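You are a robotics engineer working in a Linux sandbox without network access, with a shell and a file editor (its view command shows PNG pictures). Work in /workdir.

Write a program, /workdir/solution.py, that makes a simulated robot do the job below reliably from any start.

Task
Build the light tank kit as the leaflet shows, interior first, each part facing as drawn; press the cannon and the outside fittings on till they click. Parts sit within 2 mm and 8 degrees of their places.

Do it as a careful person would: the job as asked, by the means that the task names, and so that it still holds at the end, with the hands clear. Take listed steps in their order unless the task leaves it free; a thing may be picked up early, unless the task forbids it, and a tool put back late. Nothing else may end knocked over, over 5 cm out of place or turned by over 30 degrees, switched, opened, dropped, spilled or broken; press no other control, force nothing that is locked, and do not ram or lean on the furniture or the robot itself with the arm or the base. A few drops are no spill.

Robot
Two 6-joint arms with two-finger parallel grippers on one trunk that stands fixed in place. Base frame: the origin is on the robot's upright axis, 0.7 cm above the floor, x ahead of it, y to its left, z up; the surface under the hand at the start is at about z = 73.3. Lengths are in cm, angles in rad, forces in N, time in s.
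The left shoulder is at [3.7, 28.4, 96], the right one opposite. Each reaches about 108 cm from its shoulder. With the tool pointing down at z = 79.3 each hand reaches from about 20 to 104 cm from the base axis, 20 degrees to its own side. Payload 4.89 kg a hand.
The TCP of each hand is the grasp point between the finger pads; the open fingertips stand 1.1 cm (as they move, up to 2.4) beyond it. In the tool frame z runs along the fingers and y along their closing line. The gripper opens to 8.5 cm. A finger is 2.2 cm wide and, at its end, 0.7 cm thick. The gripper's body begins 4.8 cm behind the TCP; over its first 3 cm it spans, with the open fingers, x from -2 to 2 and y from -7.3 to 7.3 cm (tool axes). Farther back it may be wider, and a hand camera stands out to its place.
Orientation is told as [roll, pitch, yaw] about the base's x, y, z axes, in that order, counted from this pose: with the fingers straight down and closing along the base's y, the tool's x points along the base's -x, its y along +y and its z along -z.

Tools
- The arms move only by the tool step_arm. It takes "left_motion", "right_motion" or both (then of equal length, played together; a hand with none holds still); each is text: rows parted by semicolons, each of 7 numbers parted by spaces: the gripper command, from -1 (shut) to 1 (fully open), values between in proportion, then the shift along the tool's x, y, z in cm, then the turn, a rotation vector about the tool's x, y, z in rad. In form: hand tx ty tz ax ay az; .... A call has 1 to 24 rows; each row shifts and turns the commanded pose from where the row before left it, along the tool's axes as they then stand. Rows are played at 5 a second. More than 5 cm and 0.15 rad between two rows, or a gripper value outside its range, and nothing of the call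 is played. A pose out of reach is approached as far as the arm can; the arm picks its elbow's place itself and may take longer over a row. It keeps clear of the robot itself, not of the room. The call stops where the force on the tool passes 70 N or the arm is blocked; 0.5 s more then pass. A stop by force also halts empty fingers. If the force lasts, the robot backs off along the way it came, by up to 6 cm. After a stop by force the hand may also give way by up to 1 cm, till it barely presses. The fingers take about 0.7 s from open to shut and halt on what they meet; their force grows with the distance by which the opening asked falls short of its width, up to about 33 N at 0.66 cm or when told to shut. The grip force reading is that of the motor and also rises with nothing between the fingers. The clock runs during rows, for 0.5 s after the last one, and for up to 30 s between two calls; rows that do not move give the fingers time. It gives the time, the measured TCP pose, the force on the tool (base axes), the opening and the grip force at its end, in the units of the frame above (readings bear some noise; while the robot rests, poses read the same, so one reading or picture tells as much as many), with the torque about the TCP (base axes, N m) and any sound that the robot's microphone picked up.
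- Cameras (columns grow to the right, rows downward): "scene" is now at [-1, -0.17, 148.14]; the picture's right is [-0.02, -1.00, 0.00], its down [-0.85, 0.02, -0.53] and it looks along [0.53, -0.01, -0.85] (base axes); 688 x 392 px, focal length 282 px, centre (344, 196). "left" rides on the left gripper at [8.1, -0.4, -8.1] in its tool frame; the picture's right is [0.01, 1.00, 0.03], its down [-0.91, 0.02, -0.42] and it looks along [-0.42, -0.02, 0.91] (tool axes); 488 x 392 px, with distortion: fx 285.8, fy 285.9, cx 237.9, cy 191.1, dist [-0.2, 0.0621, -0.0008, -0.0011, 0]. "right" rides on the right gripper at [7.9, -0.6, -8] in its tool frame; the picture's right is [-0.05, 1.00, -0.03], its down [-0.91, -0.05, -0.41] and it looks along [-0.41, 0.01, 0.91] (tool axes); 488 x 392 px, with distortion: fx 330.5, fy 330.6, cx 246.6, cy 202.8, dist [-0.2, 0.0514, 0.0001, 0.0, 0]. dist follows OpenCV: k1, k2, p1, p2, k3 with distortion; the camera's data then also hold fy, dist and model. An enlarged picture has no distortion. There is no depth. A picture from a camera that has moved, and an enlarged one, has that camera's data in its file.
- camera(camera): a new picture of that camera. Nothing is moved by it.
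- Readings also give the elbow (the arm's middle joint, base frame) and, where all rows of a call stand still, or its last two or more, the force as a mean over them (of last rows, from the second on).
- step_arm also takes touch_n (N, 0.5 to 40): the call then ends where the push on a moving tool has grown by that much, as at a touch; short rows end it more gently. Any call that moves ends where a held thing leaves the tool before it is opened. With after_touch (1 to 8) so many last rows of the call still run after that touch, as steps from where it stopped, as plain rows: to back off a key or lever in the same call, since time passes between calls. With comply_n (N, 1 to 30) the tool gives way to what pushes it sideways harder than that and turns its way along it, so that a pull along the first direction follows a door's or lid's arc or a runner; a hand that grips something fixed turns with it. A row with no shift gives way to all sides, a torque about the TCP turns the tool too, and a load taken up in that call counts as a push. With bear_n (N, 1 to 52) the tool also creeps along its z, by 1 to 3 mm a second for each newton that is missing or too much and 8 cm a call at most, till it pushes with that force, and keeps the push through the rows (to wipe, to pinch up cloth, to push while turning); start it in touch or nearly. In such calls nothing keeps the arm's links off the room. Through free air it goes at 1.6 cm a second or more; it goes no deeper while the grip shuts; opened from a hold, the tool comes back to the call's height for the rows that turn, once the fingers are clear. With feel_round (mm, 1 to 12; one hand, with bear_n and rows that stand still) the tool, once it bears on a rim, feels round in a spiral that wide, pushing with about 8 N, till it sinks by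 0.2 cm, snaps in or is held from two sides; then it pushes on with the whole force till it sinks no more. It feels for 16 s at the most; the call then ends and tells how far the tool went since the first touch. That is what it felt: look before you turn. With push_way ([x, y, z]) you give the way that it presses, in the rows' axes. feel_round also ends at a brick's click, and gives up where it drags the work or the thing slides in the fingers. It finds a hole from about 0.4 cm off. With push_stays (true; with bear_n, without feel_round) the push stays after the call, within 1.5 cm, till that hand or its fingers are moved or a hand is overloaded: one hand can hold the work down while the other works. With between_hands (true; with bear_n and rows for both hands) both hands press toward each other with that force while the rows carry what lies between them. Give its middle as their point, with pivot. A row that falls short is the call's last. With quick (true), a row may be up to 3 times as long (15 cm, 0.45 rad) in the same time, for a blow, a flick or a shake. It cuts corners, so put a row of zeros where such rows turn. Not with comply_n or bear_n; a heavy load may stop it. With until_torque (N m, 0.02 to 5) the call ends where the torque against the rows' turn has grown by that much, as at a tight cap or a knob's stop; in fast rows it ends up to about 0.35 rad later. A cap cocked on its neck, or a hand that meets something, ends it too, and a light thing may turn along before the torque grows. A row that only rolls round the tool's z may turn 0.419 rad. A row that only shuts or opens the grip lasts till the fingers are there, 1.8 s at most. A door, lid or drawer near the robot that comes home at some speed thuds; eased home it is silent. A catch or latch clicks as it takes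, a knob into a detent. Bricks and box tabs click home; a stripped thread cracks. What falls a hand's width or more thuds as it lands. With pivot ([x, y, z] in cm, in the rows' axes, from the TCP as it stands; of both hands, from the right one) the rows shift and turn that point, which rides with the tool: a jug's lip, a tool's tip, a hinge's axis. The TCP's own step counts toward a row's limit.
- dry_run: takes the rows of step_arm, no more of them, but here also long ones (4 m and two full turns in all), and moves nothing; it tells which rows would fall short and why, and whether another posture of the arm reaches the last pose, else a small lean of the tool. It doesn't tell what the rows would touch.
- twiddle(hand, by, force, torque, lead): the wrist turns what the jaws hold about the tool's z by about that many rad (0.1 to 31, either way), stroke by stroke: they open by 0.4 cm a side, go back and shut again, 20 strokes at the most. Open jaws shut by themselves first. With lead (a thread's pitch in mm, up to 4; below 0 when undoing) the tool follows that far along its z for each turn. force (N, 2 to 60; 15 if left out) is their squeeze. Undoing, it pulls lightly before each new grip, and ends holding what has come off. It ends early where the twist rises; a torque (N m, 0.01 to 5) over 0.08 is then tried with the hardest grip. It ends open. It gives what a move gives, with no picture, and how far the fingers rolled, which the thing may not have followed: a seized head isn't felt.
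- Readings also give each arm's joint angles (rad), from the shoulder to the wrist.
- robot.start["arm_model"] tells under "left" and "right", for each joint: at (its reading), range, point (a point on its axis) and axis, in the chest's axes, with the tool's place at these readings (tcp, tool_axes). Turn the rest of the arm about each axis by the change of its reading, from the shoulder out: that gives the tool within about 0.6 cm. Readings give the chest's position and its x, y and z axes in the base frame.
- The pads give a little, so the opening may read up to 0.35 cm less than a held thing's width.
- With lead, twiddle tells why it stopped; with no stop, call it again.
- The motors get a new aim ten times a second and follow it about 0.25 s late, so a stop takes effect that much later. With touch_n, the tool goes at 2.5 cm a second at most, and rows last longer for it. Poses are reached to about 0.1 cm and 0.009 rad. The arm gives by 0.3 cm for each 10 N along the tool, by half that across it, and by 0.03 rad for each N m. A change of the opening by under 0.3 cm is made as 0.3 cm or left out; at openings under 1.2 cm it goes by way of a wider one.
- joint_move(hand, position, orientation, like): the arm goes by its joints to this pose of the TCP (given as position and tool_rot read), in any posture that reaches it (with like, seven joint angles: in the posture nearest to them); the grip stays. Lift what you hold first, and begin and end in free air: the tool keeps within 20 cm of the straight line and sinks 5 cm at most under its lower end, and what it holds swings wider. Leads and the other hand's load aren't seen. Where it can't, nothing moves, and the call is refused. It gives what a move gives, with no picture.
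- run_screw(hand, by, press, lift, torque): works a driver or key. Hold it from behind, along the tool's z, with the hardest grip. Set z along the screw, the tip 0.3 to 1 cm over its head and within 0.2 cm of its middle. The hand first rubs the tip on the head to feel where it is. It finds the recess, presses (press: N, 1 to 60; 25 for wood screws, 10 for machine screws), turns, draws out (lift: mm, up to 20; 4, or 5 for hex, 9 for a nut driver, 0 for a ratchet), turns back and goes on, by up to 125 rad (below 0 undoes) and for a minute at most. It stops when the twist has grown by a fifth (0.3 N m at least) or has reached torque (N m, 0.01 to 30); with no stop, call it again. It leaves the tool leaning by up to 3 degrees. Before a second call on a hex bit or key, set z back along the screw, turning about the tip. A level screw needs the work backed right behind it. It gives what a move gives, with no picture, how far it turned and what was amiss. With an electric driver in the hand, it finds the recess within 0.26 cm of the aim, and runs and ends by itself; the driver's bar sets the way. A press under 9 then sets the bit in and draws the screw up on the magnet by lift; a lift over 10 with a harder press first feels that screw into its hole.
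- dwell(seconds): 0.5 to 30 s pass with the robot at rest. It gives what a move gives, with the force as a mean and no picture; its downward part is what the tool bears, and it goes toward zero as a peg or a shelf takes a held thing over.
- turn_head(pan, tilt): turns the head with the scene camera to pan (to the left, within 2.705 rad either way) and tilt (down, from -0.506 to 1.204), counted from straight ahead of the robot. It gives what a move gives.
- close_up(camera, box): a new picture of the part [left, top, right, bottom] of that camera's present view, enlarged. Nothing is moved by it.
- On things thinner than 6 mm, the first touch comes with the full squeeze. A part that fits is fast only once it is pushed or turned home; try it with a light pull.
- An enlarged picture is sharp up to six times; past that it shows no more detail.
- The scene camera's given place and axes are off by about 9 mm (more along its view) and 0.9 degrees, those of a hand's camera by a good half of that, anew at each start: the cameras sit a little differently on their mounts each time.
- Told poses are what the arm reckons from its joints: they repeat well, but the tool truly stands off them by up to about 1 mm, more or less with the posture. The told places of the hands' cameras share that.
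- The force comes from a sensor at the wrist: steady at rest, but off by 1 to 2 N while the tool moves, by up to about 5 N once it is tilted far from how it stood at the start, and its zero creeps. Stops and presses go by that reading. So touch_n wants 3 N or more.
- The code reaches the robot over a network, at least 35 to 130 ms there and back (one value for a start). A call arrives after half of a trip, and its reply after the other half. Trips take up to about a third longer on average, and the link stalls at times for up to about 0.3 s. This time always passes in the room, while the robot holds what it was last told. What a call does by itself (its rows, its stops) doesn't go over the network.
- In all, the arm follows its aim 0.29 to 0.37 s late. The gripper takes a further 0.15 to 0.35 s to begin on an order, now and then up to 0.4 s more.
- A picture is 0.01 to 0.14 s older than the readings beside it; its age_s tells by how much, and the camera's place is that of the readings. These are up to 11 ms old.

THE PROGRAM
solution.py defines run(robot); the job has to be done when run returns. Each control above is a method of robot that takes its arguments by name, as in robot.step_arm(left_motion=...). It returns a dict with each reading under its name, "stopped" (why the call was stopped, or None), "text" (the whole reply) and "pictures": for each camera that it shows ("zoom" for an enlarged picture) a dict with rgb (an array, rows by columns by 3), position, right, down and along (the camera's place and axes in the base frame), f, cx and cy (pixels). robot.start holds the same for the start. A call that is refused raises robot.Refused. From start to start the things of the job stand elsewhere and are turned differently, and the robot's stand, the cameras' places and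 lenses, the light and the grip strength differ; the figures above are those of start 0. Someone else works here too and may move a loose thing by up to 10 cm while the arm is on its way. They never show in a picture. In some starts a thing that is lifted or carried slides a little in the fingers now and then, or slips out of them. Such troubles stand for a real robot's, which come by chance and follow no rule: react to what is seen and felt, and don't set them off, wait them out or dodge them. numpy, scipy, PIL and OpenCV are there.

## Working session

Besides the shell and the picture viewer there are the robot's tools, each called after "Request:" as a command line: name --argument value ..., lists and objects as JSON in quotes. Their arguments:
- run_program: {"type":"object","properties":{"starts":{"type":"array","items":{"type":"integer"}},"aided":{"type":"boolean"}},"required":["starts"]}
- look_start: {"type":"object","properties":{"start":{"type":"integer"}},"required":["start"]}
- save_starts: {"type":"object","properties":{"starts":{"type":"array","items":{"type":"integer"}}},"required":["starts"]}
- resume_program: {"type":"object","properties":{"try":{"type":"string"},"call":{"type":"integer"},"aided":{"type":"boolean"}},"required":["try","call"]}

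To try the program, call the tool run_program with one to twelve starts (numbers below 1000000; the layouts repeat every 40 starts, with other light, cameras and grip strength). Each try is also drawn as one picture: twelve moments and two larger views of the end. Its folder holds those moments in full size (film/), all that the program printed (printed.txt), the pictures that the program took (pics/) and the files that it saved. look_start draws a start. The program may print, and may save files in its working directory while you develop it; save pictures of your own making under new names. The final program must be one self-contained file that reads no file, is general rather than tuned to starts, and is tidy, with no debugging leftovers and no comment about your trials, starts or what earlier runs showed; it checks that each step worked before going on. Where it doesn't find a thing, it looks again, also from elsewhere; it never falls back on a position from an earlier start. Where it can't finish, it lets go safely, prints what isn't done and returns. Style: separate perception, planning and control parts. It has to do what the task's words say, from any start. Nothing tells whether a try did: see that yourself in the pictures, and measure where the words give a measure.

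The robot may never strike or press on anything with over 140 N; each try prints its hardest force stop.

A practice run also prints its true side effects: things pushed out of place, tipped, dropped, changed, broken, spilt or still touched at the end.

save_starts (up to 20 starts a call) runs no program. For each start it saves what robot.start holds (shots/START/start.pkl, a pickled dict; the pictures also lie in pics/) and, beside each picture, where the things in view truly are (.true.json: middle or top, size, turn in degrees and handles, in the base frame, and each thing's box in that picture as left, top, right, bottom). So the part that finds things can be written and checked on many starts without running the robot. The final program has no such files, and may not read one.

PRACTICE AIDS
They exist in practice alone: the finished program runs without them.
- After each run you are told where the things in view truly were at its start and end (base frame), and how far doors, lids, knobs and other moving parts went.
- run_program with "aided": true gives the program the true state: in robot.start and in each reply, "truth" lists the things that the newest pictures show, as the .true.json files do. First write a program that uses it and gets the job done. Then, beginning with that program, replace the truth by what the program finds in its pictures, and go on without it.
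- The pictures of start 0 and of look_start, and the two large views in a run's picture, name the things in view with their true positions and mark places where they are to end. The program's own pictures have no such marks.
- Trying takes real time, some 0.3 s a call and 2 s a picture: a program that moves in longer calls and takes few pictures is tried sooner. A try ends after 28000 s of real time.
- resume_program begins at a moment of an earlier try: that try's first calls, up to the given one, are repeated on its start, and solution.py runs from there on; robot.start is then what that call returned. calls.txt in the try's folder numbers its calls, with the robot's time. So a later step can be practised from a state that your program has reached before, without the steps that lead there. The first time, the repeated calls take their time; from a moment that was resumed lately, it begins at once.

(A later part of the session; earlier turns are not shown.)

```bash
cd /workdir; ls runs; cat runs/010_start0/trace.txt; cat runs/010_start0/printed.txt
```

```text
003_start0
004_start0
005_start0
005_start1
005_start2
005_start27
005_start5
005_start8
006_start0
007_start0
008_start0
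008_start1
008_start15
008_start17
008_start2
008_start22
008_start26
008_start27
008_start39
008_start5
008_start8
008_start9
009_start22
009_start26
010_start0
[  68 p15] sights 13 [('l', 0.88, 0.89), ('l', 0.85, 0.87), ('r', 0.84, 0.86), ('r', 0.83, 0.85), ('l', 0.79, 0.81), ('l', 0.79, 0.82), ('l', 0.78, 0.81), ('l', 0.77, 0.78), ('r', 0.74, 0.75), ('r', 0.73, 0.74), ('r', 0.73, 0.76), ('s', 0.7, 0.82), ('r', 0.68, 0.69)]
[  68 p15] CAL [49.22 -0.33 74.1 ] -86.31 size 1.0464 {'left': '[-0.19 -0.19 -0.35] [-0.2  0.3 -0.4]deg', 'right': '[-0.01 -0.04  0.06] [ 0.7 -0.2 -0.1]deg', 'scene': '[0.01 0.31 0.17] [-0.3 -0.1 -0.6]deg'}
[ 127 p29]  seen1 turret deck 0.86; nose deck 0.85; cannon 0.84; turret 0.79; exhaust deck 0.76; grille deck 0.74; radiator 0.85; engine 0.74; hatch 0.87; crate 0.76; fuel cell 0.74; crate 0.75; drum 0.76; gearbox 0.67; seat 0.69; cupola 0.71; shell bin 0.59; searchlight 0.61; drum 0.53 | unseen []
[ 149 p31]  seen2 radiator 0.79 [51.7 37.8 76.1] t0; gearbox 0.73 [50.2 32.8 76. ] t0 | unseen []
[ 150 p31] CARRY gearbox left c0.7 t0/0 Y z1.95 w3.56 f0.00 o1.1 SEAT
[ 154 p32]   pre 0.79 [ 0.03 -0.02  0.  ] [ 0.   0.  -0.1]deg
[ 158 p32]   held 3.57 [0.12 0.   0.02] [0. 0. 0.]deg
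[ 162 p33]   load 0.59 [0.04 0.   0.  ] [ 0. -0.  0.]deg* | 0.60 [-0.02  0.01  0.07] [0.  0.3 0. ]deg
[ 162 p33]   tank 0.79 [-0.04 -0.01  0.01] [-0.  0.  0.]deg
[ 165 p34]   load 0.61 [-0.03 -0.    0.  ] [0. 0. 0.]deg* | 0.60 [-0.09 -0.    0.05] [0.  0.4 0.1]deg
[ 165 p34]   tank 0.77 [-0.02  0.02 -0.02] [-0. -0. -0.]deg
[ 168 p34]       left  stopped in row 13 (left hand): changed by as much as was asked; the comma  [49.76 -9.3  80.07] [0.1, -1.2, 1.1] 3.57
[ 168 p34]   let go at [ 0.04 -0.04  0.  ] [  -0.2    0.3 -179.8]deg 3.57
[ 171 p35]   seated 0.76 [-0.02  0.03 -0.  ] [-0.   0.   0.3]deg* | 0.76 [-0.03  0.03 -0.  ] [-0.1  0.4  0.4]deg
[ 176 p37]  seen2 seat 0.71 [30. 13. 76.] t0 | unseen []
[ 177 p37] CARRY seat left c1.0 t0/0 Y z0.40 w2.72 f0.00 o1.1 SEAT
[ 179 p38]   pre 0.68 [-0.01  0.02  0.  ] [-0. -0.  0.]deg
[ 183 p38]   held 2.74 [-0.06  0.    0.05] [0. 0. 0.]deg
[ 187 p39]   load 0.29 [-0.02  0.01 -0.  ] [ 0.  -0.1  0.2]deg* | 0.36 [ 0.11 -0.01 -0.16] [ 0.  -1.1  0.1]deg
[ 187 p39]   tank 0.82 [-0.01 -0.01  0.02] [-0.  0.  0.]deg
[ 191 p40]   load 0.26 [ 0.04  0.03 -0.  ] [-0.  -0.  -0.1]deg* | 0.28 [ 0.2   0.02 -0.26] [-0.   1.8 -0.5]deg
[ 191 p40]   tank 0.70 [-0.02  0.02 -0.03] [ 0.  -0.  -0.1]deg
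[ 195 p40]       left  stopped in row 14 (left hand): changed by as much as was asked; the comma  [49.58 -6.12 78.52] [0.1, -0.2, 1.5] 2.74
[ 195 p40]   let go at [ 0.03  0.03 -0.03] [-0.  -0.1  0. ]deg 2.74
[ 199 p41]   seated 0.45 [-0.02  0.02 -0.  ] [-0.  0. -0.]deg* | 0.39 [ 0.49  0.08 -0.54] [ 0.9 -7.  -0.3]deg
[ 202 p41] END
```

```bash
cd /workdir/dev; wc -l src/*; cat build.py tracing.py short.py; cat src/l_job.py
```

```text
  253 src/a_geometry.py
   37 src/b_solids.py
  139 src/c_shapes.py
  118 src/d_kit.py
   86 src/e_robot.py
  198 src/f_fitting.py
  271 src/g_finding.py
   97 src/h_room.py
  190 src/i_motion.py
  209 src/j_grasping.py
  140 src/k_control.py
  310 src/l_job.py
 2048 total
import sys,glob,re
s=''.join(open(f).read() for f in sorted(glob.glob('/workdir/dev/src/*.py')))
if 'final' in sys.argv: s=''.join(l for l in s.splitlines(True) if not l.rstrip().endswith('# DEV'))
else: s+=open('/workdir/dev/tracing.py').read()+''.join(open(f).read() for f in sys.argv[1:])
compile(s,'solution.py','exec'); open('/workdir/solution.py','w').write(s); print(len(s.splitlines()),'lines')


# ---- development tracing (not part of the final program) ----
import time as _time, pickle as _pickle, traceback as _tb
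from PIL import Image as _Image
np.set_printoptions(suppress=True, precision=2, linewidth=200)
_LOG = open('trace.txt', 'w'); _T0 = _time.time(); _N = [0]; _REC = []; _B = [None]; _TRUTH = {}
def _say(*a): print('[%4d p%d]' % (_time.time() - _T0, _N[0]), *a, file=_LOG, flush=True)
def _d(a, b):
    o = inverse(b) @ a; return '%s %sdeg' % (o[:3, 3], np.degrees(turn_vector(o)).round(1))
def _name(shape): return next((p.kind.name for p in _B[0].world.parts if p.shape is shape), '?')
def _state():
    w = _B[0].world
    box = lambda b: (b.shape.low, b.shape.high, b.pose)
    return w and dict(t=box(w.table), b=box(w.board), l=w.leaflet.pose, h=w.tank.pose, size=w.parts[0].size if w.parts else 1,
                      parts=[(p.body and p.body.pose, p.built_in) for p in w.parts],
                      arms={k: (a.tool, a.opening, a.part and w.parts.index(a.part), a.grasp and (a.grasp.hold, a.grasp.width)) for k, a in _B[0].arms.items()},
                      errors=_B[0].eyes.errors, greens=dict(_B[0].eyes.greens))
class _Robot:
    def __init__(s, r): s.r = r; s.start = r.start; s.Refused = r.Refused
    def __getattr__(s, n):
        def f(**k):
            r = getattr(s.r, n)(**k)
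            for c, p in r.get('pictures', {}).items():
                _N[0] += 1
                _REC.append(dict(n=_N[0], cam=k.get('camera'), pic={a: b for a, b in p.items() if a != 'rgb'}, state=_state(), truth=r.get('truth'), where=[x.name for x in _tb.extract_stack()][-9:]))
            if n == 'step_arm' and (r['stopped'] or r.get('heard') or 'bear_n' in k):
                side = 'left' if 'left_motion' in k else 'right'
                _say('     ', side, 'bear%s' % k['bear_n'] if 'bear_n' in k else '', str(r['stopped'] or '')[:95].replace('the force on the tool ', ''), r.get('heard', ''), np.array(r[side + '_position']), r[side + '_contact_force'], r[side + '_opening'])
            return r
        return f
def _wrap(owner, name, after=None, before=None):
    old = owner[name] if isinstance(owner, dict) else getattr(owner, name)
    def new(*a, **k):
        if before: before(*a, **k)
        r = old(*a, **k)
        if after: after(r, *a, **k)
        return r
    owner.__setitem__(name, new) if isinstance(owner, dict) else setattr(owner, name, new)
_G = globals()
_wrap(Builder, '__init__', before=lambda s, r: _B.__setitem__(0, s))
_wrap(_G, 'agreeing_sights', lambda r, *a: _say('sights', len(r), [(s[2][0], round(float(s[0]), 2), round(float(edge_share(s[1], [s[3]])), 2)) for s in agreeing_sights.seen]))
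_wrap(_G, 'calibrate', lambda r, *a: _say('CAL', r[0][:3, 3], '%.2f size %.4f' % (np.degrees(heading(r[0][:3, 0])), r[1]), {k: _d(e, np.eye(4)) for k, e in r[2].items()}))
_wrap(_G, 'sight_parts', lambda r, v, *a: _say(' seen%d' % len(v), '; '.join('%s %.2f' % (p.kind.name, s.likeness) + (' %s t%d' % (s.body.middle.round(1), np.degrees(np.arccos(min(s.body.pose[2, 2], 1))))) * bool(len(v) > 1 or s.likeness < .45) for p, s in r.items()), '| unseen', [p.kind.name for p in a[1] if p not in r]))
def _carry(c, *a):
    if not c: return _say(' NO CARRY')
    h = c.grasp.hold
    _say('CARRY %s %s c%.1f t%d/%d %s z%.2f w%.2f f%.2f o%.1f %s' % (c.part.kind.name, c.side, c.cost, np.degrees(tilt(c.part.body.pose @ h)), np.degrees(tilt(c.goal.pose @ h)), 'XYZ'[np.abs(h[:3, 1]).argmax()], apply(h, [0, 0, fingertip(c.grasp.width)])[2], c.grasp.width, c.fall, c.opening - c.grasp.width, 'SEAT' if c.seats else 'MOVE %s' % c.goal.middle))
_wrap(_G, 'next_carry', _carry)
_wrap(Builder, 'pick_up', lambda r, s, arm, c: _say('  held %.2f' % arm.opening, _d(arm.grasp.hold, c.grasp.hold)))
_wrap(_G, 'sight_load', lambda r, v, load, tool, t: _say('  load', ' | '.join('%.2f %s' % (s.likeness, _d(s.body.pose @ inverse(load.pose) @ tool, tool)) + '*' * (s.body is r) for s in sight_load.seen)))
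_wrap(_G, 'sight_seated', lambda r, v, sh, seat, w: _say('  seated', ' | '.join('%.2f %s' % (s.likeness, _d(s.body.pose, w.tank.pose @ seat)) + '*' * (s is r) for s in sight_seated.seen)))
def _sighting(r, body, *a, **k):
    caller = _tb.extract_stack(limit=3)[0].name; w = _B[0].world
    if caller == 'sight_load_and_tank': _say('  tank %.2f' % r.likeness, _d(body.pose, w.tank.pose))
    if caller == 'pick_up': _say('  pre %.2f' % r.likeness, [_d(body.pose, p.body.pose) for p in w.parts if p.shape is body.shape and p.body][0])
_wrap(_G, 'sighting', _sighting)
_wrap(Arm, 'let_go', before=lambda a: _say('  let go at', _d(a.load.pose, _B[0].world.tank.pose @ a.part.seat), a.opening))
_wrap(Setback, '__init__', before=lambda s, *a: _say('SETBACK', *a))
_run = run
def run(robot):
    try: _run(_Robot(robot))
    except Exception: print(_tb.format_exc()[-900:]); _say(_tb.format_exc())
    finally:
        _pickle.dump(_REC, open('rec.pkl', 'wb')); _say('END')
_old_build_in = Builder.build_in
Builder.build_in = lambda s, p: _old_build_in(s, p) if s.world.parts.index(p) < 2 else None
Builder.TRIES = 2
# ======================================================================================
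# The job
# ======================================================================================

class Builder:
    """Looks the work place over and builds the parts in, one after the other."""

    TRIES = 9    # for each part, moves to a better place included
    NUDGES = ((0, 0), (0, 0), (0.16, 0), (-0.16, 0), (0, 0.16), (0, -0.16))

    def __init__(self, robot):
        self.arms = {side: Arm(robot, side) for side in OUTWARD}
        self.eyes = Eyes(robot, self.arms)
        self.world, self.rests = None, {}

    def build(self):
        self.survey()
        self.calibrate_cameras()
        self.take_stock()
        for part in self.world.parts:
            self.build_in(part)
        self.withdraw()

    def build_in(self, part):
        for _ in range(self.TRIES):
            try:
                self.carry_once(part)
            except Setback as setback:
                print(f'{part.kind.name}: {setback}')
                self.recover()
            if part.built_in:
                return
        raise Setback(f'the {part.kind.name} could not be built in')

    def carry_once(self, part):
        """Carries the part to its seat or to a better place, or clears a neighbour out of its way."""
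        self.find(part)
        carry = next_carry(part, self.world, self.hindrances())
        if carry and carry.part is not part:
            self.find(carry.part)
            carry = next_carry(part, self.world, self.hindrances())
        if not carry:
            raise Setback('there is no way to take it')
        arm = self.take_turn(carry.side)
        self.pick_up(arm, carry)
        if carry.seats:
            self.seat(arm, carry)
        else:
            self.set_down(arm, carry)

    def recover(self):
        self.take_stock()
        self.empty_hands()

    def empty_hands(self):
        for arm in self.arms.values():
            if arm.part:
                carry = CarryPlanner(arm.part, self.world, self.hindrances(), arm.side, arm.grasp).to_any_place()
                if not carry:
                    raise Setback(f'there is no place to put the {arm.part.kind.name} down')
                self.set_down(self.take_turn(arm.side), carry)

    def withdraw(self):
        self.empty_hands()
        self.send_arms(self.rests)

    # ---- Moving about ----

    def other(self, side):
        return next(arm for arm in self.arms.values() if arm.side != side)

    def choose_rests(self, away_from):
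        self.rests = {side: resting_pose(side, self.world, away_from) for side in self.arms}

    def hindrances(self):
        """For each arm, the other one at its rest."""
        idle = {side: self.other(side).side for side in self.arms}
        return {side: arm_bodies(idle[side], self.rests[idle[side]], WIDEST) for side in self.arms}

    def travel(self, arm, goal):
        if np.abs(arm.tool - goal).max() < 0.2:
            return
        tools = route(arm.side, arm.tool, goal, arm.outline, self.world, self.other(arm.side).bodies)
        if not tools:
            raise Setback(f'the {arm.side} arm has no clear way')
        arrived = arm.follow(tools)
        if arm.part:
            arm.check_grip()
        if not arrived:
            arm.rise(2.0)
            raise Setback(f'the {arm.side} arm was stopped on its way')

    def send_arms(self, goals):
        for arm in sorted(self.arms.values(), key=lambda arm: arm.tool[2, 3]):
            self.travel(arm, goals[arm.side])

    def take_turn(self, side):
        """Gives an arm the room to work."""
        idle = self.other(side)
        self.travel(idle, self.rests[idle.side])
        return self.arms[side]

    # ---- Looking ----

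    def survey(self):
        """Finds the hull, the leaflet, the board and the table, roughly."""
        for arm in self.arms.values():
            arm.rise(max(HIGHEST - arm.tool[2, 3], 0.1))
        for spot in (None, (60, 0), (55, 30), (55, -30)):
            if spot:
                self.eyes.turn_head_to(np.array([*spot, TABLE_HEIGHT]))
            view = self.eyes.from_head()
            if hull := sight_hull(view):
                view.green = self.eyes.greens['scene'] = green_of(hull, [view])
                self.world = sight_room(view, hull)
                self.choose_rests(hull.middle)
                self.eyes.turn_head_to(hull.middle)
                return
        raise Setback('the hull is nowhere to be seen')

    def clear_the_view(self):
        eye = self.eyes.lenses['scene']['position']
        self.send_arms({side: unhiding_pose(side, self.world, eye) for side in self.arms})

    def calibrate_cameras(self):
        """Learns the hull's pose, the kit's size and how the cameras sit, from views of the hull."""
        hull, views = self.world.tank, []
        for side in self.arms:
            arm = self.take_turn(side)
            for tool in calibration_viewpoints(side, self.world, self.hindrances()):
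                self.travel(arm, tool)
                views.append((side, self.eyes.from_hand(arm, hull.middle, hull.shape.radius + 2)))
        self.clear_the_view()
        views.append(('scene', self.eyes.panorama(hull.points)))
        sights = agreeing_sights(views, hull)
        if len({camera for camera, _, _ in sights}) < len(self.eyes.lenses):
            raise Setback('a camera does not show the hull')
        frame, size, self.eyes.errors = calibrate(sights)
        hull = Body(hull.shape.scaled(size), frame)
        self.eyes.greens = {camera: green_of(hull, [view for name, view, _ in sights if name == camera])
                            for camera in self.eyes.errors}
        self.world = sight_room(self.eyes.from_head(), hull)
        self.world.parts = kit_parts(size)

    def take_stock(self):
        """Looks with the head where the tank and all loose parts are."""
        world = self.world
        self.clear_the_view()
        view = self.eyes.panorama(work_area(world, 3.0))
        tank = sight_tank(view, world.tank, 14, FLAT).body
        if np.abs(tank.points - world.tank.points).max() > 0.4:
            world.tank = tank
        held = [arm.part for arm in self.arms.values()]
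        parts = [part for part in world.parts if not part.built_in and part not in held]
        self.note(sight_parts([view], table_patches(view, world), parts, world))

    def note(self, sightings):
        """Takes sightings of parts over; a faint one doesn't oust what is known."""
        moved = [part for part, seen in sightings.items() if not part.body or seen.likeness > 0.4]
        for part in moved:
            part.body = sightings[part].body
        for part in self.world.parts:
            if part.body and part not in moved and any(overlap(part.body, other.body) for other in moved):
                part.body = None

    def look_closely(self, target, radius, choice=0):
        """Two views of a body and what lies round it, from a hand."""
        tools = {side: arm.tool for side, arm in self.arms.items()}
        options = stereo_viewpoints(target, self.world, self.hindrances(), tools)
        if not options:
            return []
        side, pair = options[min(2 * choice, len(options) - 1)]
        arm, views = self.take_turn(side), []
        arm.asked_opening = WIDEST
        for tool in pair:
            self.travel(arm, tool)
            views.append(self.eyes.from_hand(arm, target.middle, radius))
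        return views

    def inspect(self, part, target, radius):
        """Looks for a part round a body, and measures its neighbours; tells whether it is there."""
        self.choose_rests(target.middle)
        views = self.look_closely(target, radius, part.looks % 4)
        part.looks += 1
        part.body = None
        parts = [part] + [other for other in self.world.parts if other is not part and not other.built_in
                          and (not other.body or np.linalg.norm(other.body.middle - target.middle) < radius)]
        patches = [Patch(view, target.middle, (radius, radius), PART_STEP) for view in views]
        sightings = sight_parts(views, patches, parts, self.world)
        self.note({other: seen for other, seen in sightings.items() if seen.likeness > 0.3})
        if part.body and part.kind.rivets:
            part.body = faced_by_rivets(part, views)
        return part.body is not None

    def find(self, part):
        """Measures where a part lies; if it isn't where it was, it is searched for."""
        for _ in range(3):
            if not part.body:
                self.take_stock()
            if not part.body:
                break
            supposed = part.body
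            if self.inspect(part, supposed, part.shape.radius + 4.5):
                return
            part.mirages.append(supposed.middle)
        for spot in search_spots(self.world):
            if self.inspect(part, Body(part.shape, shift(spot)), 11.0) \
                    and self.inspect(part, part.body, part.shape.radius + 4.5):
                return
        raise Setback('it is nowhere to be seen')

    # ---- Handling ----

    def pick_up(self, arm, carry):
        part, grasp, world = carry.part, carry.grasp, self.world
        arm.asked_opening = carry.opening
        self.travel(arm, approach(part.body.pose @ grasp.hold, 4.5))
        views = [self.eyes.from_hand(arm, part.body.middle, part.shape.radius + 1)]
        others = [world.board, *world.things(without=part)]
        body = fit(part.body, views, others, (0.25, 0.1, 0.05), STANDING)
        if sighting(body, views, others).likeness < 0.2:
            part.body = None
            raise Setback('it has moved')
        tool = body.pose @ grasp.hold
        arm.creep(approach(tool, 3.5), tool)
        short = apply(inverse(tool), arm.tool[:3, 3]) * [1, 0, 1]
        if np.linalg.norm(short) > 0.25:
            raise Setback('the fingers met something beside it')
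        arm.set_fingers(0)
        arm.part, arm.grasp = part, Grasp(grasp.hold @ shift(short), grasp.width)
        arm.check_grip()
        part.body = None

    def set_down(self, arm, carry):
        part, tool = arm.part, carry.goal.pose @ arm.grasp.hold
        self.travel(arm, shift(4.5 * Z) @ tool)
        arm.creep(shift(-0.5 * Z) @ tool, stride=0.3, touch=4.0)
        arm.check_grip()
        if arm.tool[2, 3] - tool[2, 3] > carry.fall + 0.8:
            raise Setback('something lies where it was to be set down')
        arm.let_go()
        arm.set_fingers(arm.opening + 0.8)
        part.body = carry.goal
        part.moves += 1

    def sight_load_and_tank(self, arm, point, reaches):
        """Measures in one picture how the part sits in the fingers and where the tank stands."""
        world = self.world
        view = self.eyes.from_hand(arm, point, 8.0)
        load = sight_load(view, arm.load, arm.tool, world.tank)
        arm.grasp = Grasp(inverse(load.pose) @ arm.tool, arm.grasp.width)
        tank = fit(world.tank, [view], [load], reaches, LEVEL)
        if sighting(tank, [view], [load]).likeness < 0.25:
            raise Setback('the tank has moved')
        world.tank = tank

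    def seat(self, arm, carry):
        """Sets the held part on its pegs, presses it home if it has to click, and checks it."""
        part, world = arm.part, self.world
        seat = inverse(world.tank.pose) @ carry.goal.pose
        hover = hover_offset(part.shape, seat, world.tank.shape)

        def tool_at(offset):
            return world.tank.pose @ shift(offset) @ seat @ arm.grasp.hold

        self.travel(arm, tool_at(Z * (world.tank.shape.high[2] - seat[2, 3] + 1.5)))
        self.sight_load_and_tank(arm, carry.goal.middle, (0.8, 0.4, 0.2, 0.08))
        arm.clicked = False
        for nudge in np.array(self.NUDGES) @ [X, Y]:
            arm.creep(tool_at(hover * [1, 1, 0] + Z * max(arm.load.pose[2, 3] - carry.goal.pose[2, 3] - 1, hover[2])),
                      tool_at(hover))
            self.sight_load_and_tank(arm, carry.goal.middle, (0.3, 0.15, 0.06))
            arm.creep(tool_at(hover + nudge), tool_at(nudge + 0.8 * Z), tool_at(nudge - 0.4 * Z), stride=0.15)
            for force in (10, 20, 30, 40, 50) if part.kind.clicks else ():
                if not arm.clicked:
                    arm.press_down(force)
            arm.check_grip()
            height = arm.tool[2, 3] - tool_at(nudge)[2, 3]
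            if arm.clicked if part.kind.clicks else height < max(0.5, carry.fall + 0.2):
                break
            arm.rise(max(hover[2] - height, 0.3))
        else:
            raise Setback('it does not go onto its pegs')
        arm.let_go()
        arm.rise(6.0)
        self.check_seated(arm, part, seat)

    def check_seated(self, arm, part, seat):
        world = self.world
        view = self.eyes.from_hand(arm, apply(world.tank.pose @ seat, part.shape.middle), 7.0)
        seen = sight_seated(view, part.shape, seat, world)
        if seen.likeness < 0.2:
            raise Setback('it is not at its seat')
        if not sits_at(inverse(world.tank.pose) @ seen.body.pose, seat):
            part.body = seen.body
            raise Setback('it does not sit right')
        world.build_in(part)


def run(robot):
    builder = Builder(robot)
    try:
        builder.build()
    except (Setback, robot.Refused) as reason:
        parts = builder.world.parts if builder.world else []
        left = [part.kind.name for part in parts if not part.built_in] if parts else ['all']
        print(f'Stopped: {reason}. Parts not built in: {", ".join(left) or "none"}.')
        if builder.world:
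            with suppress(Setback, robot.Refused):
                builder.withdraw()
```

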